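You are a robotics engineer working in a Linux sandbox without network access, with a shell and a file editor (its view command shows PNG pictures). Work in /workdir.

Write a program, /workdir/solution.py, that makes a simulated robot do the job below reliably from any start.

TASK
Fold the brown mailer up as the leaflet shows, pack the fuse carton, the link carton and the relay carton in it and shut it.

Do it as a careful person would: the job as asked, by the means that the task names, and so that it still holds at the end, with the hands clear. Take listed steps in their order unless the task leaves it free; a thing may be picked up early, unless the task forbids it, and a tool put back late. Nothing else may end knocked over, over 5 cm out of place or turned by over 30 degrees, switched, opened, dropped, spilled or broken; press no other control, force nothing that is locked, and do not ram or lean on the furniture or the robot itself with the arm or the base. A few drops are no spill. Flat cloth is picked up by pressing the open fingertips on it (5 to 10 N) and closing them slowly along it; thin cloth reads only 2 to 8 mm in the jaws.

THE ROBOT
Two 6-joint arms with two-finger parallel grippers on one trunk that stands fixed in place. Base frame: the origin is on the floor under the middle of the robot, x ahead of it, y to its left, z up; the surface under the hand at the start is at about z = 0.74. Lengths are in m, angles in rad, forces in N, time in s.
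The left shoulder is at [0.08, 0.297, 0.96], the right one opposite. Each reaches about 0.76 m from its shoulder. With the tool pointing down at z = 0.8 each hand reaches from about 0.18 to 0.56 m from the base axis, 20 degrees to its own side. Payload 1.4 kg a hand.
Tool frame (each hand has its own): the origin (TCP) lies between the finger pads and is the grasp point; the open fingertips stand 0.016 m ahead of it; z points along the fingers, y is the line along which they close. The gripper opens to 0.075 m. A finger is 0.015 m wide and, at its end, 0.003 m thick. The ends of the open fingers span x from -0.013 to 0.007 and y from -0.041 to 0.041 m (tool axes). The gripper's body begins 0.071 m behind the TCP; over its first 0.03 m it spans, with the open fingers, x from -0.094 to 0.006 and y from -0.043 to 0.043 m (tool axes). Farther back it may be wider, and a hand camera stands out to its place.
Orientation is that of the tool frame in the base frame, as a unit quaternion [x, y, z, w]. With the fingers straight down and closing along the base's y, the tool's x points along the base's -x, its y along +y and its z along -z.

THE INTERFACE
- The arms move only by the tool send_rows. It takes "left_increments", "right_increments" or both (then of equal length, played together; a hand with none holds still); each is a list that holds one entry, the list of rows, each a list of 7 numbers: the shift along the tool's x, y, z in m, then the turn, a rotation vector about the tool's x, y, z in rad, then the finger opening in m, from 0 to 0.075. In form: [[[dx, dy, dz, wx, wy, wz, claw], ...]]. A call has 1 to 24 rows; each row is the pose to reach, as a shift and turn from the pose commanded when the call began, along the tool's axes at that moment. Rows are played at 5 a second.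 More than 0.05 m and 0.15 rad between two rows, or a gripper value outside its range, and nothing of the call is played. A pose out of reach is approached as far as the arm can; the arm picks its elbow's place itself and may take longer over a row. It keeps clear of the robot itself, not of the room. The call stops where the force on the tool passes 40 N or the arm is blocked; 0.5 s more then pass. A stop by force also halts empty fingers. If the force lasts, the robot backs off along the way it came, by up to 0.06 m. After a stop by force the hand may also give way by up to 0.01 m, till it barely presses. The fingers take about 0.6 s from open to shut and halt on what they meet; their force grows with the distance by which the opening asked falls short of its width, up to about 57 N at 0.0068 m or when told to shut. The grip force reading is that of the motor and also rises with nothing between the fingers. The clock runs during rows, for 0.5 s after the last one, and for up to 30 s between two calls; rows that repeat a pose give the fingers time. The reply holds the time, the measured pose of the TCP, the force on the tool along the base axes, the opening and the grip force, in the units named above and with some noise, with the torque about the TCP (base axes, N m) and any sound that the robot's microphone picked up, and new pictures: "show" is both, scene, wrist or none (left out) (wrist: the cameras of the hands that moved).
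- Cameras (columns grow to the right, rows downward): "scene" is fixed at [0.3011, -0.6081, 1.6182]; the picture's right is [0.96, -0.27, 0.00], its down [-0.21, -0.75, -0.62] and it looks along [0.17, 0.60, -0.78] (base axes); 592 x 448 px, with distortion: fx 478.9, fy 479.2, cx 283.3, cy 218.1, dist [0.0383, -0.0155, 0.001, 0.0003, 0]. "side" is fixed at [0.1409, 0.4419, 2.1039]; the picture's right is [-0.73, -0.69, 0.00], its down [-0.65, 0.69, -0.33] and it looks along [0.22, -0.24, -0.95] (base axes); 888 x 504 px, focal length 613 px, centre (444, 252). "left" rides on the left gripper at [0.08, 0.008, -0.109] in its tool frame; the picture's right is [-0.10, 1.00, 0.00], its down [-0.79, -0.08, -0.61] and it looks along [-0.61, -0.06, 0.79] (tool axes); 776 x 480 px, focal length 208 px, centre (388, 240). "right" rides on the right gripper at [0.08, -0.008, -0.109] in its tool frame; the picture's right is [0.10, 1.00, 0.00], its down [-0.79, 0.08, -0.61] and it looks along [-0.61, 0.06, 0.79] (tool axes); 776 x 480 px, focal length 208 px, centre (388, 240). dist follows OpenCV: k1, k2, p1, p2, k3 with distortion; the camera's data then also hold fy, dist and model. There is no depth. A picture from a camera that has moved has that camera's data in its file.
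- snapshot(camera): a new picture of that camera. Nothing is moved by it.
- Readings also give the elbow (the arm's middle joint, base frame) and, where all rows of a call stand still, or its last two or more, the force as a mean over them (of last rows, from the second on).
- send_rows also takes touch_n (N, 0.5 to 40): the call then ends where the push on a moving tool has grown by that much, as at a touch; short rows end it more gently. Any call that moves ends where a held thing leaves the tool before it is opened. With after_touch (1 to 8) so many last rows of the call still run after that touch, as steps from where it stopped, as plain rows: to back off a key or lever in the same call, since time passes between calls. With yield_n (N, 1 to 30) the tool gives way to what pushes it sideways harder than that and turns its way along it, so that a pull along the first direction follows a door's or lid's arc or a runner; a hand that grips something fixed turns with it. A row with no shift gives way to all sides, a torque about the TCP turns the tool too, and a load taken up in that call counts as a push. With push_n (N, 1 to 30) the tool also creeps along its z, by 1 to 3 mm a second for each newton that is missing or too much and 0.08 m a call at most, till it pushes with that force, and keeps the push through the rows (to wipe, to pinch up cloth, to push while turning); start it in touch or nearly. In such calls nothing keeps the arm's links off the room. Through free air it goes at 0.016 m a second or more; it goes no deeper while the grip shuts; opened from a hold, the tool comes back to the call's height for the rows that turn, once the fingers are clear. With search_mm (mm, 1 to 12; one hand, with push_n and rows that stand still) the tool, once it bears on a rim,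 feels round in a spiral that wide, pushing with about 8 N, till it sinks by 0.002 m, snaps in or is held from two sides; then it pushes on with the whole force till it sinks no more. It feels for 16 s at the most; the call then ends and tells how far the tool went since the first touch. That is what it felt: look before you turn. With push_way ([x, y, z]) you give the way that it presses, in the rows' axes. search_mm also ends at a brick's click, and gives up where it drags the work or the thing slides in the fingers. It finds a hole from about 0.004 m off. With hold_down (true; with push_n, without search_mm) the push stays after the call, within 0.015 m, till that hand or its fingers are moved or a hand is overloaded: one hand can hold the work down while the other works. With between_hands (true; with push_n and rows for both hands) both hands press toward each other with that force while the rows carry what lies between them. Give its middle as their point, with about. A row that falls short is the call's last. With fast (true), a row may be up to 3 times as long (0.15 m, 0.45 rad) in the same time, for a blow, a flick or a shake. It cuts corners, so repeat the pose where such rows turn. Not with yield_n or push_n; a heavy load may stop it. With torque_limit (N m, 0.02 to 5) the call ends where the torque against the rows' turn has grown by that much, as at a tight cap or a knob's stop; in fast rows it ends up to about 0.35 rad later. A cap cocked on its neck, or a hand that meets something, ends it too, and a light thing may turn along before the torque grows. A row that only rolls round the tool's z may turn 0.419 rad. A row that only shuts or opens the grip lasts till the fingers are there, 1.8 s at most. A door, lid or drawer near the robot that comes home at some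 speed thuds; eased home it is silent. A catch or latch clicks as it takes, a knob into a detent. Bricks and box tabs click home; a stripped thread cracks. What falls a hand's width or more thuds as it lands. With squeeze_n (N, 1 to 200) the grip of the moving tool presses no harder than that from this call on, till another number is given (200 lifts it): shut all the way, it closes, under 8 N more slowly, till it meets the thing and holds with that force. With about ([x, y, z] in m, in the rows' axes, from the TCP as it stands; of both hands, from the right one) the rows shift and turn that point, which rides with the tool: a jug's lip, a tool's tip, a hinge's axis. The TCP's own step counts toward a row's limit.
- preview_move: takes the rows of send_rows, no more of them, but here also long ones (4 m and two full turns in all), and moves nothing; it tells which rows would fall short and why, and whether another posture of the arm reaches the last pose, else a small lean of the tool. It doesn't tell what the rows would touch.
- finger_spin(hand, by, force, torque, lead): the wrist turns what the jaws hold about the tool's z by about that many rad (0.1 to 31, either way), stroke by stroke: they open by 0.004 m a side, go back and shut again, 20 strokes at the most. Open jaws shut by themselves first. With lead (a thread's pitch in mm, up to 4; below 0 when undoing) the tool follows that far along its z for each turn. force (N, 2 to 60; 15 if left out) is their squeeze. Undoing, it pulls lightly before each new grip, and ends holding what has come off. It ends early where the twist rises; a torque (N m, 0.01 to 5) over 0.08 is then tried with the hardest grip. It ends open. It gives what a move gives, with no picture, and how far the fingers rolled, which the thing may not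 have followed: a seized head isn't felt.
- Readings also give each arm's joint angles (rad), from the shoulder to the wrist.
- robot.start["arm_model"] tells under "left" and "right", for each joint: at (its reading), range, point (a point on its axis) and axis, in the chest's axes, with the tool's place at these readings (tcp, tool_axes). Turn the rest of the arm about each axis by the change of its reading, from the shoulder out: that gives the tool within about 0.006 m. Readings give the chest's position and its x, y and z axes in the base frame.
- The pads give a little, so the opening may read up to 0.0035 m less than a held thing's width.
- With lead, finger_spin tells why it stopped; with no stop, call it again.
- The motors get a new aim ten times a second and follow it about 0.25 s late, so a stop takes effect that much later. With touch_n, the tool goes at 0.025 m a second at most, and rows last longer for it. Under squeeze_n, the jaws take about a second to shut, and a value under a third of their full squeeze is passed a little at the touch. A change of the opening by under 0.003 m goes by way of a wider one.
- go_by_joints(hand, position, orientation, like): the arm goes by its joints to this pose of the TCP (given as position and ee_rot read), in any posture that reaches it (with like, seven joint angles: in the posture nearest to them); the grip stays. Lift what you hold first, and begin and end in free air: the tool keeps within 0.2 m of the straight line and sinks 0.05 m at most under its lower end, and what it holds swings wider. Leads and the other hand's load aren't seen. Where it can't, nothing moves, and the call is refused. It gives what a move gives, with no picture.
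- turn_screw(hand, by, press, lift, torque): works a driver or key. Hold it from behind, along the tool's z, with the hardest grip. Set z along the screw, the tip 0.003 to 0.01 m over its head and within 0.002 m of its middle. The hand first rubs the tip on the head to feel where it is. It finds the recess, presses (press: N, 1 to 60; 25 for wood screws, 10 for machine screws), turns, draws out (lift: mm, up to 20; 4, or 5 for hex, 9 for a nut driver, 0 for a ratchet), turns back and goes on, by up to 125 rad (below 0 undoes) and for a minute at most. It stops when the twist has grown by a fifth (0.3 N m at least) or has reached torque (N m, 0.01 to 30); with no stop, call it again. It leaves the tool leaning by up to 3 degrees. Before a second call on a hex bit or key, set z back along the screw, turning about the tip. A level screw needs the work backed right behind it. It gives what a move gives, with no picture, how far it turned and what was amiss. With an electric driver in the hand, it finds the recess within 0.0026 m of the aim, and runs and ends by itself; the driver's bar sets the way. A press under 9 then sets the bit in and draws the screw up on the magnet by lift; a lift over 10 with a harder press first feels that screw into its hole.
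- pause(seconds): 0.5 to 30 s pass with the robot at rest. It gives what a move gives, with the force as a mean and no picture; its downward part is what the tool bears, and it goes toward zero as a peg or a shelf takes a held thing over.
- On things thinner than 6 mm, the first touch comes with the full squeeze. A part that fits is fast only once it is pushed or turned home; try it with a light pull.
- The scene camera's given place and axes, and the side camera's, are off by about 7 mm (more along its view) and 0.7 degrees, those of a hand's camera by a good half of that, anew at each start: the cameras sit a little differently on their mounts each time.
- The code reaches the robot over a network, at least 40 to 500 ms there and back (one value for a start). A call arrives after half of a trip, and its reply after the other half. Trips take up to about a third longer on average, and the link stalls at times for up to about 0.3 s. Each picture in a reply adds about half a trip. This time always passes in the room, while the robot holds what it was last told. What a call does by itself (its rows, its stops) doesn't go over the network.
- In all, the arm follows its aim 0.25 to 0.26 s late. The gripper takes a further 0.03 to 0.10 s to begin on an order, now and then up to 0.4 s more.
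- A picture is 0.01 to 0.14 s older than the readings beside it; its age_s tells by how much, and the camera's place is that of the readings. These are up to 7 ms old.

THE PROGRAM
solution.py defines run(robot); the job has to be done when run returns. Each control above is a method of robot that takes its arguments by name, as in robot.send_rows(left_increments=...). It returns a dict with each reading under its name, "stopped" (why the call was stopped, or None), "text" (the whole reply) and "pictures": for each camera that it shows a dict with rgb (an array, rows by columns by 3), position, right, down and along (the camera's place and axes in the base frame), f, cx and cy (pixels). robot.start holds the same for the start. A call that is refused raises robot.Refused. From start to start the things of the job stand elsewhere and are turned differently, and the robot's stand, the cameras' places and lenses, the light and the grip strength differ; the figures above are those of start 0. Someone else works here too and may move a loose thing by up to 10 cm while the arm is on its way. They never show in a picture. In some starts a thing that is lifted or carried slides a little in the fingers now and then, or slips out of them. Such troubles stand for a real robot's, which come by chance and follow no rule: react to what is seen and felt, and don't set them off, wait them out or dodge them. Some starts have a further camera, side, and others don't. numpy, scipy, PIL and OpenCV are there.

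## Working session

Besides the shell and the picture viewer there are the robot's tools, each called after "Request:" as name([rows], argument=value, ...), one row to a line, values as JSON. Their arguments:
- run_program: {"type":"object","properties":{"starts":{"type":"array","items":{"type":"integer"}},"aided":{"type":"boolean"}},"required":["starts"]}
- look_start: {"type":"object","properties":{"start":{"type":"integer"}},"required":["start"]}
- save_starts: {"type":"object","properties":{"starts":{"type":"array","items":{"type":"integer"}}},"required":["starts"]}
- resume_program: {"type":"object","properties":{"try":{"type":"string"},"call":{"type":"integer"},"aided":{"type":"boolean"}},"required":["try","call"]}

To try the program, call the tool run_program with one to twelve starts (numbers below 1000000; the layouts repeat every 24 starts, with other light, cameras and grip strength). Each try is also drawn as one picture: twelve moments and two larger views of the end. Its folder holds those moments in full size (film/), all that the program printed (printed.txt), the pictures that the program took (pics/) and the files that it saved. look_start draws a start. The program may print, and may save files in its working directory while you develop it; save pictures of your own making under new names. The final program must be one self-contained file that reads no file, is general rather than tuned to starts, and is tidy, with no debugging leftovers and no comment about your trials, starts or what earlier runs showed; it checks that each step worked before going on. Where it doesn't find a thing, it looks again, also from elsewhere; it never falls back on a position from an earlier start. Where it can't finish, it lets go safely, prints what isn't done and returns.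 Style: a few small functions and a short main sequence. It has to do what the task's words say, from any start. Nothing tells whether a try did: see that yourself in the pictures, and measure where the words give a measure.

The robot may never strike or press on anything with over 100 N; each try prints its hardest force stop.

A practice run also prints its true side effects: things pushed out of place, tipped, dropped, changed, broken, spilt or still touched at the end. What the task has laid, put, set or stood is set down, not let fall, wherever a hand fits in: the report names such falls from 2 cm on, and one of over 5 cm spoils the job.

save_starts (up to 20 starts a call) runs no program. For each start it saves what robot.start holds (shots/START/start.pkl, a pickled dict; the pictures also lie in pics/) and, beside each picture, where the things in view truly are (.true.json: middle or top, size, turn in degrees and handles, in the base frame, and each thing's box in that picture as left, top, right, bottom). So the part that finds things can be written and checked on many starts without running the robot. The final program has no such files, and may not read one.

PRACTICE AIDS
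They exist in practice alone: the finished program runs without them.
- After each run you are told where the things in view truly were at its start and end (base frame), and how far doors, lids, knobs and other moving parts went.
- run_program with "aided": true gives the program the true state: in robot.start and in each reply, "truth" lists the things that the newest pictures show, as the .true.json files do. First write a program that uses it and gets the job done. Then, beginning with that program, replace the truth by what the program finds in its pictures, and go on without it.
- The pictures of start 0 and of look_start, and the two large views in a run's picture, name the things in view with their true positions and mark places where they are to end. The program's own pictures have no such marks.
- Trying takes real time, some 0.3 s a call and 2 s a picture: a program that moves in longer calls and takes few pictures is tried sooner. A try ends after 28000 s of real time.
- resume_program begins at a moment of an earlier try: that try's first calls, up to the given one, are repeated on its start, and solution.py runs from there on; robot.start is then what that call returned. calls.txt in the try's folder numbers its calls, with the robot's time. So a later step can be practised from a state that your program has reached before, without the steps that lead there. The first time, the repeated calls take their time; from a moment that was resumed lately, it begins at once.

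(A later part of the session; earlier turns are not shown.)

```bash
cd /workdir && cat src/50_fold.py
```

```text
FRICTION = 0.65


class Worker:
    """A hand at the mailer. Its steps are given from the mailer's middle: x to the hand's own side, y away."""

    def __init__(self, mailer, side, heading=-90):
        self.mailer, self.cell, self.hand = mailer, mailer.cell, mailer.cell.hands[side]
        self.side, self.heading, self.flip = side, heading, np.diag([1, side, 1, 1])

    @property
    def other(self):
        return Worker(self.mailer, -self.side, self.heading)

    @property
    def frame(self):
        return self.mailer.pose @ pose(axes=turn(Z, -90 - self.heading)) @ np.diag([self.side, 1, 1, 1])

    def placed(self, step):
        step = moved(self.frame, step)
        return Step(step.pose @ self.flip, step.gap, step.push * np.repeat([1, self.side], 3))

    def local(self, tool):
        return inv(self.frame) @ tool @ self.flip

    def move(self, *steps, **options):
        self.cell.move({self.hand: [self.placed(step) for step in steps]}, **options)

    def look(self, expect=()):
        self.mailer.look("scene", self.hand.name, expect=expect)

    def approach(self, step):
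        """Swing to a step near the mailer, look from there, and follow if it has been moved meanwhile."""
        for _ in range(3):
            self.cell.swing({self.hand: self.placed(step)})
            self.look()
            if norm(offset(self.hand.step.pose, self.placed(step).pose)[:3]) < 15:
                return
        raise Trouble("the mailer does not stay in its place")

    def shift(self, *shifts, gap=None, **options):
        """Stop pressing, then go to places given from where the hand is."""
        here = Step(self.local(self.hand.step.pose), self.hand.gap if gap is None else gap)
        self.move(here, here, *[shifted(here, shift) for shift in shifts], **options)

    def pinch(self, step):
        self.move(step._replace(gap=0), settle=3, squeeze_n=200)
        require(1.2 < self.hand.opening < 6, "the fingers have missed the card")


def shifted(step, shift):
    return Step(pose(shift) @ step.pose, step.gap)


def toward(angle):
    return turn(-Y, angle) @ X


def leaning(angle, tilt=35):
    """Tool axes for fingers that lie flat on a panel which has risen by this angle."""
    return turn(-Y, angle - 90) @ pointing(90, tilt)


def arc(start, end):
    return np.linspace(start, end, int(abs(end - start) / 7) + 2)


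def rest(cell, *hands, out=370):
    cell.swing({hand: Step(pose([300, -hand.side * out, 960], pointing(0, 0)), 60) for hand in hands or cell.hands.values()})


def survey(mailer):
    """Find the blank, and picture it from postures like those of the work to come."""
    cell, shots = mailer.cell, []
    postures = [((230, 0, 110), leaning(90, 28)), ((190, 0, 90), leaning(40)), ((150, 60, 110), pointing(134, 38, -120)),
                ((60, -20, 90), leaning(90)), ((40, 0, 90), leaning(122)), ((25, -59, 90), pointing(180, 33)),
                ((60, -60, 100), pointing(90, 0)), ((200, -90, 180), pointing(100, 5))]
    rest(cell)
    views = cell.views()
    mailer.pose = lying(400, 0, -90)
    for worker in Worker(mailer, -1), Worker(mailer, 1):
        for place, axes in postures:
            cell.swing({worker.hand: worker.placed(touch(np.array(place), axes, 16 * Z, 60))})
            shots.append((*cell.views(worker.hand.name), worker.hand, worker.hand.joints))
        rest(cell, worker.hand)
    scene, = cell.views("scene")
    require(np.mean(scene.table[views[0].card]) < 0.004, "the blank has been moved meanwhile")
    mailer.find(views)
    calibrate(cell, mailer, scene, shots)


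def press(worker, place, axes, gap, force):
    steps = [touch(place, axes, (6, 0, 16), gap, -push * Z) for push in (0, force)]
    worker.cell.swing({worker.hand: worker.placed(shifted(steps[0], 90 * Z))})
    worker.move(shifted(steps[0], 6 * Z))
    worker.move(*steps, speed=15)


def glide(middle, way, degrees):
    """Stages of a turn about a point which at the same time goes its way."""
    return [pose(share * way) @ hinge(middle, Z, share * degrees) for share in np.linspace(0, 1, 12)]


def upright(hand, place):
    """The steepest tool axes with which the arm reaches a place on the table."""
    way = (place - hand.chain.points[0])[:2]
    heading = np.degrees(np.arctan2(way[1], way[0]))
    return pointing(heading, max(-8, (norm(way) - 440) / 4.3), -heading)


def press_tracks(cell, stages):
    """The ways of two small panels, one for each hand, that stay in easy reach for as many stages as can be."""
    spots = [(x, y, CARD) for x, y in both_halves([(0, -85), (127, -88), (135, 0), (203, 0), (127, 88), (118, 185), (0, 265)])]
    tracks = np.array([carry(stage, spots) for stage in stages]).swapaxes(0, 1)

    def merit(pair):
        reach = np.max([norm((track - hand.chain.points[0])[:, :2], axis=1) for track, hand in zip(pair, cell.hands.values())], 0)
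        fine = (reach < 520) & (np.min(pair, 0)[:, 0] > 345) & ((pair[0] - pair[1])[:, 1] > 170)
        return np.cumprod(fine).sum(), -reach.max()

    best = max(((left, right) for left in tracks for right in tracks), key=merit)
    require(merit(best)[0] > 1, "the blank cannot be reached with both hands")
    return np.array(best)[:, :merit(best)[0]]


def drag(mailer, way, degrees):
    """Slide and turn the flat blank under the fingertips of both hands."""
    cell, paths = mailer.cell, {}
    stages = [stage @ mailer.pose for stage in glide(carry(mailer.pose, MIDDLE), 1.1 * way, 1.1 * degrees)]
    for hand, places in zip(cell.hands.values(), press_tracks(cell, stages)):
        pushes = [8 * (FRICTION * step / (norm(step) + 0.05) - Z) for step in np.diff(places, axis=0, append=places[-1:])]
        paths[hand] = [touch(place, upright(hand, place), (3, 0, 16), 0, push) for place, push in zip(places, pushes)]
    cell.swing({hand: shifted(path[0], 70 * Z) for hand, path in paths.items()})
    cell.move({hand: [shifted(path[0], 6 * Z)] for hand, path in paths.items()})
    cell.move({hand: [shifted(path[0], 0 * Z), *path] for hand, path in paths.items()}, speed=25)
    cell.move({hand: [shifted(path[-1], height * Z) for height in (0, 90)] for hand, path in paths.items()})
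    note(f" drag {len(places)} aimed {stages[len(places) - 1][:2, 3].round()} {heading_of(stages[len(places) - 1]):.0f}")


def sideways(side, out):
    """The pose at which the front wall faces one hand and the lid the other."""
    return lying(398, -side * out, 90 - 90 * side)


def line_up(mailer, side):
    """Bring the blank near, then turn it sideways."""
    goal = sideways(side, 30)
    for _ in range(9):
        mailer.search()
        way, degrees = carry(goal, MIDDLE) - carry(mailer.pose, MIDDLE), heading_of(goal @ inv(mailer.pose))
        if abs(way[0]) < 15 and abs(way[1]) < 30 and abs(degrees) < 8:
            return rest(mailer.cell)
        drag(mailer, way, degrees if norm(way) < 70 else 0)
    raise Trouble("the blank does not follow the fingers")


def span(worker, crease, width, now, force=18, squeeze=14):
    """Grip a panel between its crease and its edge and tip it up, so that the edge stays off the table."""
    x, y, _ = crease = crease + CARD / 2 * Z
    width = (width * toward(now) + CARD / 2 * toward(now - 90))[0]
    gap, wide, angle = width + 7, min(75, width + 12), 52 - now

    def at_edge(clear, push=0 * Z):
        return touch(np.array([x + width + clear, y, 0]), leaning(84, 28), (6, -gap / 2, 16), gap, push)

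    def at_crease(tip, inside, spread, order, push=force, share=1):
        return touch(crease - inside * X, leaning(90 + tip, 28), (6, spread / 2, 16), order,
                     -push * Z, (6, spread * (share - 0.5), 16))

    worker.approach(shifted(at_edge(5), 65 * Z))
    worker.move(shifted(at_edge(5), 6 * Z))
    worker.move(at_edge(5, -2 * Z), at_edge(-2, -2 * Z - 2 * X), speed=20, settle=1)
    inside = x + 2 - carry(worker.local(worker.hand.at), (6, gap / 2, 16))[0]
    worker.move(at_crease(-2.6, inside, gap, gap, 4, 0.5), at_crease(-2.6, inside, gap, gap, share=0.85), settle=1)
    worker.move(at_crease(-2.6, inside, gap - 2, 0, share=0.85), settle=1, squeeze_n=squeeze)
    worker.move(*[at_crease(tip, inside, gap - 2, 0) for tip in (-2, -1.4, -0.8, -0.2, 0.4, 1.2, 3, 5)],
                *[at_crease(tip, inside - 3.5, width, 0) for tip in arc(10, angle)], speed=40)
    note(f"span {angle:.0f} inside {inside:.0f} g {worker.hand.opening - width:.1f}")
    if worker.hand.opening > width - 9:
        worker.move(*[at_crease(angle - 12, inside - 3.5, width, order, push)
                      for order, push in [(0, force), (wide, force / 2), (wide, 0)]], speed=40)
    worker.shift(15 * Z, speed=40, squeeze_n=200)
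    worker.move(shifted(at_edge(5), 65 * Z))


def on_card(crease, angle, reach, force=0 * Z):
    """The fingers pinching a panel that stands at an angle, so far from its crease."""
    return touch(crease + reach * toward(angle), leaning(angle), 16 * Z, 0, force)


def take_edge(worker, name, crease, width):
    """Tip a flat panel up, get the outer finger under it and pinch it. Gives how far from the crease."""
    angles, reach = worker.mailer.angles, width - 24
    for _ in range(4):
        if angles[name] < 18:
            span(worker, crease, width, max(0, angles[name]))
            worker.look({name: 15})
    require(angles[name] >= 18, "the edge stays on the table")
    pinch = on_card(crease, 38, reach)
    ready = pinch._replace(gap=2 * (reach * toward(38)[2] - 8) / toward(38)[0])
    worker.cell.swing({worker.hand: worker.placed(shifted(ready, [35, 0, 45]))})
    worker.move(shifted(ready, 35 * X), ready, speed=40)
    worker.pinch(pinch)
    note("scoop")
    return reach


def work_crease(worker, steps, seconds, **options):
    """Card springs back: bend the panel far over and let the crease set there."""
    worker.move(*steps, **options)
    for waited in range(0, seconds, 30):
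        worker.cell.pause(min(30, seconds - waited))
    note("over")


def let_go(worker, gap=26, back=60):
    worker.shift(0 * Z, -back * worker.local(worker.hand.at)[:3, 2], gap=gap, speed=60)
    note(" left")


def tow(worker, goal):
    """Slide the mailer to a pose by the wall that the hand pinches."""
    mailer, hand = worker.mailer, worker.hand
    stages = glide(mailer.pose[:3, 3], (goal - mailer.pose)[:3, 3], heading_of(goal @ inv(mailer.pose)))
    worker.cell.move({hand: [moved(stage, hand.step) for stage in stages]})
    mailer.pose = goal


def raise_front(mailer, side):
    worker, crease = Worker(mailer, side, 90 - 90 * side), np.array([59, 28, CARD / 2])
    reach = take_edge(worker, "front", crease, 62.7)
    over = [on_card(crease, angle, reach, -angle / 35 * Z) for angle in arc(84, 139)]
    work_crease(worker, [on_card(crease, angle, reach, -2 * Z) for angle in arc(38, 84)] + over, 60)
    worker.move(*over[::-1])
    tow(worker, sideways(side, -45))
    let_go(worker)
    rest(worker.cell, worker.hand)
    mailer.look(expect={"front": 83})
    require(mailer.angles["front"] > 70, "the front wall has sprung back")


def raise_back(mailer, side):
    """The back wall is led by the tuck flap, at the far end of the lid, while the other hand holds the floor down."""
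    worker, crease = Worker(mailer, side, 90 + 90 * side), np.array([59, 0, CARD / 2])
    reach = take_edge(worker, "tuck", crease + 177.2 * X, 57.1)

    def lift(angle, force=0):
        return on_card(crease + 177.2 * toward(angle), np.interp(angle, [48, 142], [38, 112]), reach,
                       1.5 * toward(angle + 90) - force * toward(angle))

    press(worker.other, np.array([20, -10, CARD]), leaning(74, 16), 0, 12)
    worker.move(*[lift(angle) for angle in arc(3, 98)], lift(98, 5))
    note(" 98")
    worker.other.shift(75 * toward(80), [140, 0, 80])
    rest(worker.cell, worker.other.hand)
    over = [lift(angle, np.interp(angle, [98, 125], [5, 3])) for angle in arc(98, 142)]
    work_crease(worker, over, 60)
    worker.move(*over[::-1], *[lift(angle, 3) for angle in arc(98, 84)])
    let_go(worker)
    worker.shift([-130, 0, 10])
    mailer.look(expect={"back": 79, "tuck": -7})
    require(mailer.angles["back"] > 60, "the back wall has sprung back")


def front_grip(gap=0, force=0):
    return touch(np.array([25, -59, 40]), pointing(180, 33), 16 * Z, gap, -force * Z)


def release(mailer):
    if mailer.holder:
        let_go(Worker(mailer, mailer.holder.side))
        rest(mailer.cell, mailer.holder)
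        mailer.holder = None


def hold_front(worker):
    """Pinch the front wall and press it to the table."""
    def ready():
        return moved(hinge(-59 * Y, X, 90 - worker.mailer.angles["front"]), front_grip(30))

    if worker.mailer.holder is not worker.hand:
        release(worker.mailer)
        worker.approach(shifted(ready(), 60 * Z))
        worker.move(ready(), speed=60)
        worker.pinch(ready())
        worker.mailer.holder = worker.hand
        worker.move(front_grip(0, 8))
        note(" hold front")


def face_robot(worker):
    hold_front(worker)
    worker.move(front_grip(0, 1))
    tow(worker, lying(420, 0, -90))
    worker.move(front_grip(0, 8))
    worker.mailer.look()
    require(abs(heading_of(worker.mailer.pose) + 90) < 8, "the mailer has not turned along")


def fold_ear(worker, name):
    """Lead an ear round its upright crease with a fingertip."""
    wall, crease, axis, _ = PANELS[name, 1]
    along, force, axes = (-89, 0, pointing(190, 35)) if wall == "front" else (89, 0.7, pointing(134, 38, -120))
    angles = worker.mailer.angles

    def lead(angle, clear=6):
        frame = panel_frames(angles)[wall] @ hinge(crease, axis, angle)
        spot = np.interp(angle, [0, 60], [147, 139]), along, -clear
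        return touch(carry(frame, spot), axes, 16 * Z, 0, force * angle / 150 * frame[:3, 2])

    hold_front(worker.other)
    worker.approach(shifted(lead(0, 30), [70, 0, 60]))
    worker.move(shifted(lead(0, 30), 40 * X), lead(0, 30))
    work_crease(worker, [lead(angle) for angle in arc(0, 152)], 20, speed=50)
    worker.move(*[lead(angle) for angle in arc(152, 70)], speed=50)
    worker.shift([70, -10, 40])
    worker.look({(name, worker.side): 88})
    require(angles[name, worker.side] > 65, f"the {name} has sprung back")


def tuck_grip(angles, gap=0, force=0):
    frames, nod = panel_frames(angles), sum(angles.get(name, 0) for name in ("back", "lid", "tuck")) - 90
    return touch(carry(frames["tuck"], (56, 273, CARD / 2)), turn(X, max(4 - nod / 2, nod)) @ pointing(180, 42), 16 * Z, gap,
                 -force * frames["lid"][:3, 1])


def pinch_tuck(worker):
    """Take the standing lid by the corner of its tuck flap and draw it upright."""
    angles = worker.mailer.angles
    worker.approach(shifted(tuck_grip(angles, 70), [90, -20, 0]))
    worker.move(shifted(tuck_grip(angles, 70), 60 * X), tuck_grip(angles, 70), tuck_grip({"back": 90}, 30), speed=60)
    worker.pinch(tuck_grip({"back": 90}))
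    worker.move(tuck_grip({"back": 90}, force=5), speed=40)
    note(" upright")


def roll_side(worker):
    crease, rim, holder = np.array([103.4, 0, CARD / 2]), np.array([100, -5, 64.5]), worker.other

    def under(angle):
        """The shut fingers under the flap: at first its edge rests on their sloping back, then their tip leads it."""
        edge, slope = crease + 130 * toward(angle) + CARD / 2 * toward(angle - 90), max(angle, 49)
        tip = edge - np.interp(angle, [12, 50], [20, 25]) * toward(slope) + 3.5 * toward(slope - 90)
        return touch(tip + np.interp(angle, [30, 80], [-42, -15]) * Y, leaning(33, 25), 16 * Z)

    def astride(angle):
        """The inner finger on the inner wall as it points at an angle, the outer one behind the outer wall."""
        reach, lean, clear = [np.interp(angle, [90, 125, 180, 195, 270], values)
                              for values in ([43, 46, 40, 37, 48], [33, 37, 47, 54, 90], [22, 18, 4.5, 4.5, 4.5])]
        inner = rim + reach * toward(angle) + 4.5 * toward(angle - 90)
        gap = np.clip((rim[0] + clear - inner[0]) / toward(lean)[2], 1, 75)
        return touch(inner, leaning(lean, 25), (0, gap / 2, 16), gap)

    clicks = worker.cell.clicks
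    hold_front(holder)
    worker.approach(shifted(under(12), [40, 0, 50]))
    holder.move(front_grip(), moved(pose(32 * Z) @ hinge(np.array([25, 0, 40]), Y, 3), front_grip()))
    note("lifted")
    worker.move(shifted(under(12), 40 * X), under(12), speed=50)
    holder.move(front_grip(), front_grip(0, 14), speed=50)
    note("down")
    worker.move(*[under(angle) for angle in arc(12, 90)], speed=60)
    note(" under")
    worker.move(*[astride(angle) for angle in arc(90, 195)], speed=50)
    note("astride 195")
    if worker.mailer.angles["outer", holder.side] < 45:
        release(worker.mailer)
        pinch_tuck(holder)
    for start, end in (195, 220), (220, 240), (240, 252), (252, 260), (260, 266), (266, 270):
        worker.move(*[astride(angle) for angle in arc(start, end)[1:]], speed=50)
        note(f" astride {end}")
    if worker.cell.clicks == clicks:
        worker.move(astride(270)._replace(gap=1), settle=3)
        note(" squeezed")
    for squeeze in 5, 12:
        if worker.cell.clicks == clicks:
            high = shifted(astride(270), 14 * Z)
            worker.move(astride(270)._replace(gap=16), high._replace(gap=16), speed=30)
            note(" up")
            worker.move(high._replace(gap=1), settle=3, squeeze_n=squeeze)
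            note(" light")
            worker.move(shifted(astride(270), -4 * Z)._replace(gap=1), speed=20, settle=1)
            note(" slid")
            worker.move(astride(270)._replace(gap=1), settle=3, squeeze_n=200)
            note(" squeezed")
    let_go(worker, 30, 70)
    if not worker.mailer.holder:
        let_go(holder, 40, 50)
    rest(worker.cell, *[hand for hand in worker.cell.hands.values() if hand is not worker.mailer.holder])
    worker.mailer.look(expect=dict.fromkeys(["back", *[(name, worker.side) for name in ("outer", "rim", "inner")]], 90))
    require(worker.mailer.angles["outer", worker.side] > 75, "the side wall has come undone")
```

```bash
cd /workdir && cat src/60_pack.py src/70_shut.py src/90_main.py; cat exp/dev.py; cat b.sh f.sh
```

```text
SHELF = [(530, 385), (470, 462), (440, 395)]


def seek(cell, *cartons):
    """Look for cartons, from other places too, and give their poses."""
    views = []
    for out in (370, 520, 240):
        rest(cell, out=out)
        views += cell.views()
        frames = [locate(views, carton) for carton in cartons]
        if all(frame is not None for frame in frames):
            return frames
    raise Trouble("a carton is not found")


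def carton_grip(carton, skew=0, lean=0, tilt=32):
    """The open fingers at both long sides of a carton, in its own axes."""
    _, width, height = carton.size
    return touch((height - 15) * Z, turn(Z, skew) @ turn(X, lean) @ pointing(0, tilt), 16 * Z, min(75, width + 24 + abs(skew) / 2))


def choose_grip(hand, frame, grips):
    ends = sorted([frame, frame @ hinge(Z, Z, 180)], key=lambda end: end[:3, 0] @ hand.step.pose[:3, 0])
    for grip, end in product(grips, ends):
        if hand.reaches(*[shifted(moved(end, grip), shift) for shift in (0 * Z, 70 * Z)]):
            return end, grip
    raise Trouble("the carton is out of reach")


def pick(cell, carton, frame, grips):
    """Lift a carton with the first of the grips that is in reach. Gives the hand and that grip."""
    hand = cell.left if frame[1, 3] > 0 else cell.right
    frame, grip = choose_grip(hand, frame, grips)
    for _ in range(3):
        cell.swing({hand: shifted(moved(frame, grip), 70 * Z)})
        frame = locate(cell.views(hand.name), carton)
        require(frame is not None, f"the {carton.name} is no longer there")
        frame, grip = choose_grip(hand, frame, grips)
        above = shifted(moved(frame, grip), 70 * Z)
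        if row_count(hand.step, above, 50) < 3:
            break
    cell.move({hand: [above, moved(frame, grip)]}, speed=60)
    grip = grip._replace(gap=0)
    cell.move({hand: [moved(frame, grip)]}, settle=4, squeeze_n=25)
    cell.move({hand: [shifted(moved(frame, grip), 40 * Z)]}, speed=60)
    note(f"picked {carton.name}", hand.name)
    require(abs(hand.opening - carton.size[1]) < 12, f"the {carton.name} is not in the fingers")
    return hand, grip


def set_down(cell, hand, step, height, clear):
    cell.move({hand: [shifted(step, height * Z), shifted(step, 8 * Z)]})
    cell.move({hand: [step._replace(push=np.r_[-2 * Z, 0, 0, 0])]}, speed=20)
    note(" down")
    step = step._replace(gap=min(75, hand.opening + clear))
    cell.move({hand: [step, step, step, shifted(step, 85 * Z)]}, speed=60)


def park(cell, carton):
    """Set a carton aside, clear of the blank and of the hands' ways, and turned as it is to be packed."""
    frame, *others = seek(cell, carton, *[other for other in CARTONS if other != carton])
    turns = sorted(product((0, 12, -12, 25, -25), (0, 8, -8, 16, -16, 25, -25), (10, 0, 20, 30, 40)),
                   key=lambda turns: abs(turns[0]) + 1.5 * abs(turns[1]))
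    hand, grip = pick(cell, carton, frame, [carton_grip(carton, *each) for each in turns])
    spot = max([(x, -hand.side * y) for x, y in SHELF], key=lambda spot: min(90, *[norm(other[:2, 3] - spot) for other in others]))
    set_down(cell, hand, moved(lying(*spot, 90 - heading_of(grip.pose @ hinge(Z, Z, 90))), grip), 40, 20)


def pack(mailer, carton):
    cell, place = mailer.cell, pose([*carton.place, CARD], turn(Z, 90))
    release(mailer)
    hand, grip = pick(cell, carton, *seek(cell, carton), [carton_grip(carton)])
    beside = moved(mailer.pose @ pose([230 * hand.side, 0, 40], turn(Z, 90)), grip)
    cell.move({hand: [beside]})
    mailer.look("scene", hand.name)
    cell.move({hand: [shifted(beside, 42 * Z)]})
    set_down(cell, hand, moved(mailer.pose @ place, grip), 79, 7)
    note("packed", hand.name)
    require(shows(*cell.views(hand.name), carton, mailer.pose @ place), f"the {carton.name} is not seen in the mailer")
    cell.move({hand: [shifted(beside, 60 * Z)._replace(gap=60)]})


def fold_wing(worker):
    """One finger leads the wing round, the other stays behind the lid, till they pinch it almost flat."""
    _, crease, axis, _ = PANELS["wing", 1]
    angles = worker.mailer.angles

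    def astride(angle, clear=5, behind=18):
        lid = panel_frames(angles)["lid"]
        tip = carry(lid @ hinge(crease, axis, angle), (136, 192, -clear))
        gap = np.clip(carry(lid, (0, 192, -behind))[1] - tip[1], 1, 75)
        return touch(tip, turn(X, 9 - angle / 13) @ pointing(180, 60), (0, gap / 2, 16), gap)

    hold_front(worker.other)
    worker.approach(shifted(astride(0, 30), [70, -15, 50]))
    worker.move(shifted(astride(0, 30), 40 * X), astride(0, 30))
    work_crease(worker, [astride(angle) for angle in arc(0, 160)] + [astride(163, 0, 0)], 8, speed=50)
    worker.move(*[astride(angle) for angle in arc(160, 75)], speed=50)
    worker.shift([50, -65, 20])
    worker.look({("wing", worker.side): 95})
    require(angles["wing", worker.side] > 75, "the wing has sprung back")


def fold_tuck(worker):
    """Crease the tuck flap, with the lid leant back to suit the wrist."""
    steps = [tuck_grip({"back": 88, "lid": lid, "tuck": tuck}, force=2) for lid, tuck in np.linspace((0, 12), (-30, 108), 14)]
    hold_front(worker.other)
    pinch_tuck(worker)
    worker.move(*steps, speed=70)
    note(" tuck bent")
    worker.move(tuck_grip({"back": 88, "lid": -15, "tuck": 84}), tuck_grip({"back": 88, "tuck": 58}), speed=70)
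    let_go(worker, 40, 60)
    worker.look({"back": 86, "lid": 0, "tuck": 58})
    require(worker.mailer.angles["tuck"] > 35, "the tuck flap has sprung back")


def shut(worker):
    """Draw the lid forward, take its corner between the fingers so that the tuck flap curls in, and press it home."""
    angles = worker.mailer.angles

    def astride(lid, depth, nod, tilt, gap, back, down):
        """The far finger's tip on the lid, so deep behind the tuck flap's crease, pushing back and down."""
        spot = carry(panel_frames({"back": 90, "lid": lid})["lid"], (15, 236.2 - depth, 0))
        return touch(spot, turn(X, nod) @ pointing(180, tilt), (6, -gap / 2, 16), gap, back * Y - down * Z)

    def lead(*stages):
        for pair in zip(stages, stages[1:]):
            worker.move(*[astride(*stage) for stage in np.linspace(*pair, 6)[1:]], speed=40)
            note(f" lead {pair[1][:3]}")

    start = angles["lid"] + 1.5 * (angles["back"] - 90) - 16, 12, 8, 46, 1, 0, 0
    release(worker.mailer)
    press(worker.other, np.array([101, -25, 66]), leaning(62, 20), 0, 16)
    note(" holds")
    worker.approach(shifted(astride(*start), [130, 0, 25]))
    worker.move(shifted(astride(*start), 25 * Z), astride(*start), speed=60)
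    lead(start, (47, 12, -5, 48, 1, 0, 0), (48, 14, -5, 48, 52, 0, 0), (50, 26, 19, 46, 50, 1, 1.5), (53, 36, 28, 39, 42, 2, 2.5),
         (71, 37, 44, 29, 42, 2.5, 2), (82, 36, 20, 27, 38, 1, 2), (87, 34, 0, 25, 38, 0, 2), (90, 34, -3, 25, 38, 0, 8))
    note("pressed", worker.hand.name)
    worker.cell.pause(20)
    for each in worker, worker.other:
        each.shift(20 * Z, [70, -20, 90], speed=60)
    rest(worker.cell)
    worker.mailer.look(expect={"back": 90, "lid": 88, "tuck": 90})
    note("shut")
    require(angles["lid"] > 80, "the lid has come up again")


def clear_off(mailer):
    """Let go, back out of the work and take both hands to rest."""
    cell, mailer.holder = mailer.cell, None
    for hand in cell.hands.values():
        here = Step(hand.step.pose, min(75, hand.opening + 20))
        if here.pose[2, 3] < 940 or here.pose[0, 3] > 340:
            out = shifted(here, -60 * here.pose[:3, 2])
            cell.move({hand: [here, here, out, shifted(out, max(0, 860 - out.pose[2, 3]) * Z)]}, speed=60, squeeze_n=200)
    rest(cell)


def attempt(mailer, work, *arguments):
    """Do a piece of work; where it goes wrong, back off and begin it again."""
    for left in (2, 1, 0):
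        try:
            return work(*arguments)
        except (Trouble, mailer.cell.robot.Refused) as trouble:
            print(f"{work.__name__}: {trouble}")
            clear_off(mailer)
            require(left, work.__name__)


def run(robot):
    cell = Cell(robot)
    mailer = Mailer(cell)
    left, right, do = Worker(mailer, -1), Worker(mailer, 1), partial(attempt, mailer)
    do(survey, mailer)
    for carton in CARTONS:
        do(park, cell, carton)
    side = 1 if abs(heading_of(mailer.pose)) < 90 else -1
    do(line_up, mailer, side)
    do(raise_front, mailer, side)
    do(raise_back, mailer, -side)
    first, second = Worker(mailer, side), Worker(mailer, -side)
    do(face_robot, second)
    for worker, name in product((first, second), ("back ear", "front ear")):
        do(fold_ear, worker, name)
    for worker in second, first:
        do(roll_side, worker)
    for carton in CARTONS:
        do(pack, mailer, carton)
    for worker in right, left:
        do(fold_wing, worker)
    do(fold_tuck, left)
    do(shut, left)

import pickle,os,sys,time,copy
np.set_printoptions(precision=1,suppress=True,linewidth=200)
LOG=open('log.txt','w'); REC=[]; TR=[]
def log(*a): print(*a,file=LOG,flush=True)
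_print=print
def print(*a,**k):
    _print(*a,**k)
    if not k: _print('!!',D.n,*a,file=LOG,flush=True)
def trace(*a):
    TR.append(a)
    if a[0]!='fit': log('  ',*a)
STD={'stops so far','taken','stopped','text','clock','pictures','truth','chest position','chest axes'}
SHORT={'front wall':'front','back wall':'back','lid':'lid','tuck flap':'tuck'}
for _s,_n in((1,'right '),(-1,'left ')):
    for _a,_b in(('outer','outer wall'),('rim','wall top'),('inner','inner wall'),('wing','lid wing'),('front ear',)*2,('back ear',)*2): SHORT[_n+_b]=(_a,_s)
wrap=lambda a,p=360:(a+p/2)%p-p/2
nm=lambda n:n if isinstance(n,str) else n[0].replace(' ear','E')+'LR'[n[1]>0]
HK=('bias','base','mount','gap','plan','push','joints','force','opening')
class Spy:
    def __init__(s,robot):
        s.r=robot; s.Refused=robot.Refused; s.fake=type(robot).__name__=='FakeRobot'; s.start=robot.start
        s.no=int(sys.argv[1]) if s.fake else int(os.getcwd().split('start')[-1].split('_')[0])
        s.n=0; s.A={}; s.A0={}; s.M=s.M0=None; s.K={}; s.G=np.eye(4); s.m=None; s.S={}; s.last=None; s.clock=0; s.see(robot.start)
    def see(s,r):
        for t in r.get('truth') or []:
            if 'now' in t and t['name'][13:] in SHORT: s.A[SHORT[t['name'][13:]]]=t['now']
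            if t['name']=='brown mailer': s.M=(*[round(1000*v) for v in t['centre'][:2]],round(t['yaw']),t['tilt'])
            if t['name'].endswith('carton'): s.K[t['name']]=(*[round(1000*v) for v in t['centre']],round(t['yaw']),t.get('tilt'))
    def keep(s):
        m=s.m
        if m: s.S[s.n]=copy.deepcopy(dict(h={h.name:{k:getattr(h,k) for k in HK} for h in m.cell.hands.values()},scene=m.cell.scene,m={k:v for k,v in vars(m).items() if k not in('cell','holder')},holder=m.holder and m.holder.side,d={k:getattr(s,k) for k in('A','M','K','G','n')}))
    def __getattr__(s,name):
        def call(**k):
            s.keep(); r=getattr(s.r,name)(**k); s.n+=1; s.see(r); s.clock=r.get('clock',s.clock)
            s.last=next((h for h in('left','right') if h+'_increments' in k),s.last)
            x={a:v for a,v in r.items() if a not in STD and not a.startswith(('left_','right_')) and 'allow' not in a}
            if x or r['stopped']: log('  #',s.n,x or '',r['stopped'] or '')
            REC.append(dict(n=s.n,call=name,r={a:v for a,v in r.items() if a!='pictures'},pics=r['pictures'],A=dict(s.A),M=s.M,K=dict(s.K))); return r
        return call
def note(tag='',*cams):
    m=D.m; h=getattr(m.cell,D.last or 'left')
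    if not D.fake and PICS and not tag.startswith(' '):
        for cam in('scene',*cams): D.snapshot(camera=cam)
    Bi=inv(m.pose); ch={n:a for n,a in D.A.items() if abs(a-D.A0.get(n,0))>.9}; D.A0.update(ch)
    log(D.n,f'{D.clock:.0f}s',tag.strip(),f"{h.name[0]} e{(carry(Bi@h.at,16*Z)-carry(Bi@h.step.pose,16*Z)).round().astype(int)} F{(Bi[:3,:3]@h.force).round().astype(int)} g{h.opening:.1f}".replace('  ',' ').replace('[ ','['),D.M if D.M!=D.M0 else '',' '.join(f'{nm(k)}={v:.0f}' for k,v in ch.items())); D.M0=D.M
    if D.fake: log('      ',D.r.report())
def judge(m,err=None):
    if not D.M:
        log(D.n,'   look',TR[-1][1:3],m.numbers().round())
        if err: raise err
        return
    P=D.G@lying(*D.M[:3]); e=offset(P,m.pose); e=np.r_[e[:2],np.degrees(e[5])]; ea={n:m.angles[n]-D.A.get(n,0) for n in m.bent}
    bad=norm(e[:2])>7 or abs(e[2])>3; worse=[n for n,v in ea.items() if abs(v)>15]
    if not D.fake: log(D.n,'   look',*TR[-1][1:3],e.round(),' '.join(f'{nm(n)}{v:+.0f}' for n,v in ea.items() if abs(v)>2.5),'BAD' if bad or worse else '',err or '')
    if D.fake or HELP and bad: m.pose=P
    for n in m.bent if D.fake else worse if HELP else []: m.angles[n]=D.A.get(n,0)
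    if err and not HELP: raise err
def install():
    global locate,calibrate,shows,survey
    fit,loc,cal,init=Mailer.fit,locate,calibrate,Mailer.__init__
    def i(m,c): init(m,c); D.m=m
    def f(m,views):
        try: D.fake or fit(m,views)
        except Trouble as e: return judge(m,e)
        judge(m)
    def l(views,c):
        k=D.K.get(c.name); P=k and D.G@lying(k[0],k[1],k[3])
        if D.fake: return P
        p=loc(views,c)
        log(D.n,'   locate',c.name[:5],len(views),k,None if p is None else np.r_[(p-P)[:2,3],wrap(heading_of(p)-heading_of(P),180)].round() if k else np.r_[p[:2,3],heading_of(p)].round()); return p
    def k(c,m,*a):
        cal(c,m,*a); log(D.n,'calibrated',TR[-1][1:3],m.numbers(),D.M,*[np.degrees(h.bias[3:]) for h in c.hands.values()])
        if D.M: D.G=m.pose@inv(lying(*D.M[:3]))
    Mailer.__init__,Mailer.fit,locate,calibrate=i,f,l,k
    if D.fake:
        class V: table=np.zeros(1); card=np.ones(1,bool)
        Cell.views=lambda c,*a:c.pause(.5) or [V]*len(a or 'abc'); Mailer.find=f; calibrate=lambda *a:note(' surveyed'); shows=lambda *a:True
def restore(run,n):
    S=pickle.load(open(f'/workdir/runs/{run}_start{D.no}/states.pkl','rb')); D.start=S['start']; S=S[n]; m=Mailer(Cell(D))
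    for h in m.cell.hands.values(): vars(h).update(S['h'][h.name])
    vars(m).update(S['m']); m.cell.scene=S['scene']; m.holder=m.cell.hands.get(S['holder']); vars(D).update(S['d']); return m
def fresh(**A):
    m=Mailer(Cell(D)); m.pose=D.r.B; rest(m.cell); D.r.set({(k if k[-1] not in'LR' else (k[:-1].replace('E',' ear'),1 if k[-1]=='R' else -1)):v for k,v in A.items()}); m.look(expect={n:0 for n in PANELS if nm(n) in A}); return m
PICS=HELP=True
_run=run
def run(robot):
    global D
    D=Spy(robot); install(); t0=time.time()
    try: go()
    except Trouble as e: log('TROUBLE',e)
    finally:
        D.keep(); log('END',D.n,f'{D.clock:.0f}s real {time.time()-t0:.0f}s',D.M,D.K,' '.join(f'{nm(k)}={v:.0f}' for k,v in D.A.items()))
        pickle.dump(REC,open('rec.pkl','wb')); pickle.dump(dict(D.S,start=D.start),open('states.pkl','wb'))
def go(): _run(D)
#!/bin/bash
cd /workdir; cat src/*.py "$@" > solution.py; python3 -m py_compile solution.py; date
#!/bin/bash
# f.sh "exp files" fake-args...
cd /workdir; ./b.sh exp/dev.py $1 >/dev/null; shift; python3 t/fake.py "$@" | grep -v '^[a-z_]*: '; cut -c1-170 /tmp/fake/log.txt | grep -v "^ *$" | tail -${N:-45}
```

```bash
cd /workdir; ls exp t runs; cat exp/f0.py exp/f1.py exp/f2.py exp/f3.py
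```

```text
exp:
50_fold_049.py
70_shut_one.py
70_shut_two.py
cal.py
dev.py
e.py
e2.py
e_back.py
e_walls.py
f0.py
f1.py
f2.py
f3.py
fine.py
p.py
q.py
src_060

runs:
003_start22
004_start22
005_start18
005_start22
005_start23
006_start18
007_start18
008_start18
009_start18
010_start18
011_start18
012_start18
013_start18
014_start18
015_start18
016_start18
017_start18
018_start23
019_start23
020_start23
021_start23
022_start23
023_start22
024_start22
025_start22
026_start23
027_start23
028_start23
029_start23
030_start18
031_start18
032_start18
033_start18
034_start18
035_start18
036_start18
037_start18
038_start18
039_start18
040_start18
041_start18
042_start18
043_start18
044_start18
045_start18
046_start18
047_start18
048_start18
049_start18
050_start18
050_start22
051_start22
052_start22
053_start22
054_start22
055_start22
056_start22
057_start22
058_start22
059_start22
060_start22

t:
CAL.pkl
bench.py
bench2.py
cal.pkl
cal.py
cal2.py
cal3.py
cal4.py
chk.py
con.sh
fake.py
fing.py
fv.py
geo.py
k.py
lib.py
lk.py
mk.py
odd.py
ov.py
ov2.py
rch.py
rec.py
s1.py
s2.py
s3.py
show.py
sub.py
u.py
def go():
    m=fresh(front=22,tuck=22); side=1 if abs(heading_of(m.pose))<90 else -1
    raise_front(m,side); raise_back(m,-side); first,second=Worker(m,side),Worker(m,-side); face_robot(second)
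    for w,n in product((first,second),("back ear","front ear")): fold_flap(w,n)
    roll_side(second); roll_side(first); pack(m,CARTONS[0])
def go():
    m=fresh(front=83,back=72,tuck=-7,frontEL=90,frontER=90,backEL=86,backER=86); L,R=Worker(m,-1),Worker(m,1)
    if os.environ.get('SW'): L,R=R,L
    roll_side(R); roll_side(L)
def go():
    m=fresh(front=84,back=85,tuck=-7,frontEL=90,frontER=90,backEL=90,backER=90,outerL=90,outerR=90,rimL=90,rimR=90,innerL=90,innerR=90); L,R=Worker(m,-1),Worker(m,1)
    note('x')
    if os.environ.get('P'):
        for c in CARTONS: pack(m,c)
    for w in R,L: fold_wing(w)
    hold_rim(R); fold_tuck(L); shut(L)
def go():
    if D.fake:
        d=D.r.d
        for k in CARTONS:
            F=D.r.B@pose([*k.place,3.1],turn(Z,90))@inv(D.r.K[k.name]); a=D.r.m.body(k.name).jntadr[0]; a=D.r.m.jnt_qposadr[a]; d.qpos[a:a+7]=np.r_[F[:3,3]/1000,np.roll(Rotation.from_matrix(F[:3,:3]).as_quat(),1)]
        m=fresh(front=89,back=85,lid=-9,tuck=58,frontEL=90,frontER=90,backEL=90,backER=90,outerL=90,outerR=90,rimL=90,rimR=90,innerL=90,innerR=90,wingL=99,wingR=99)
    else: m=restore('055',627)
    shut(Worker(m,-1))
```

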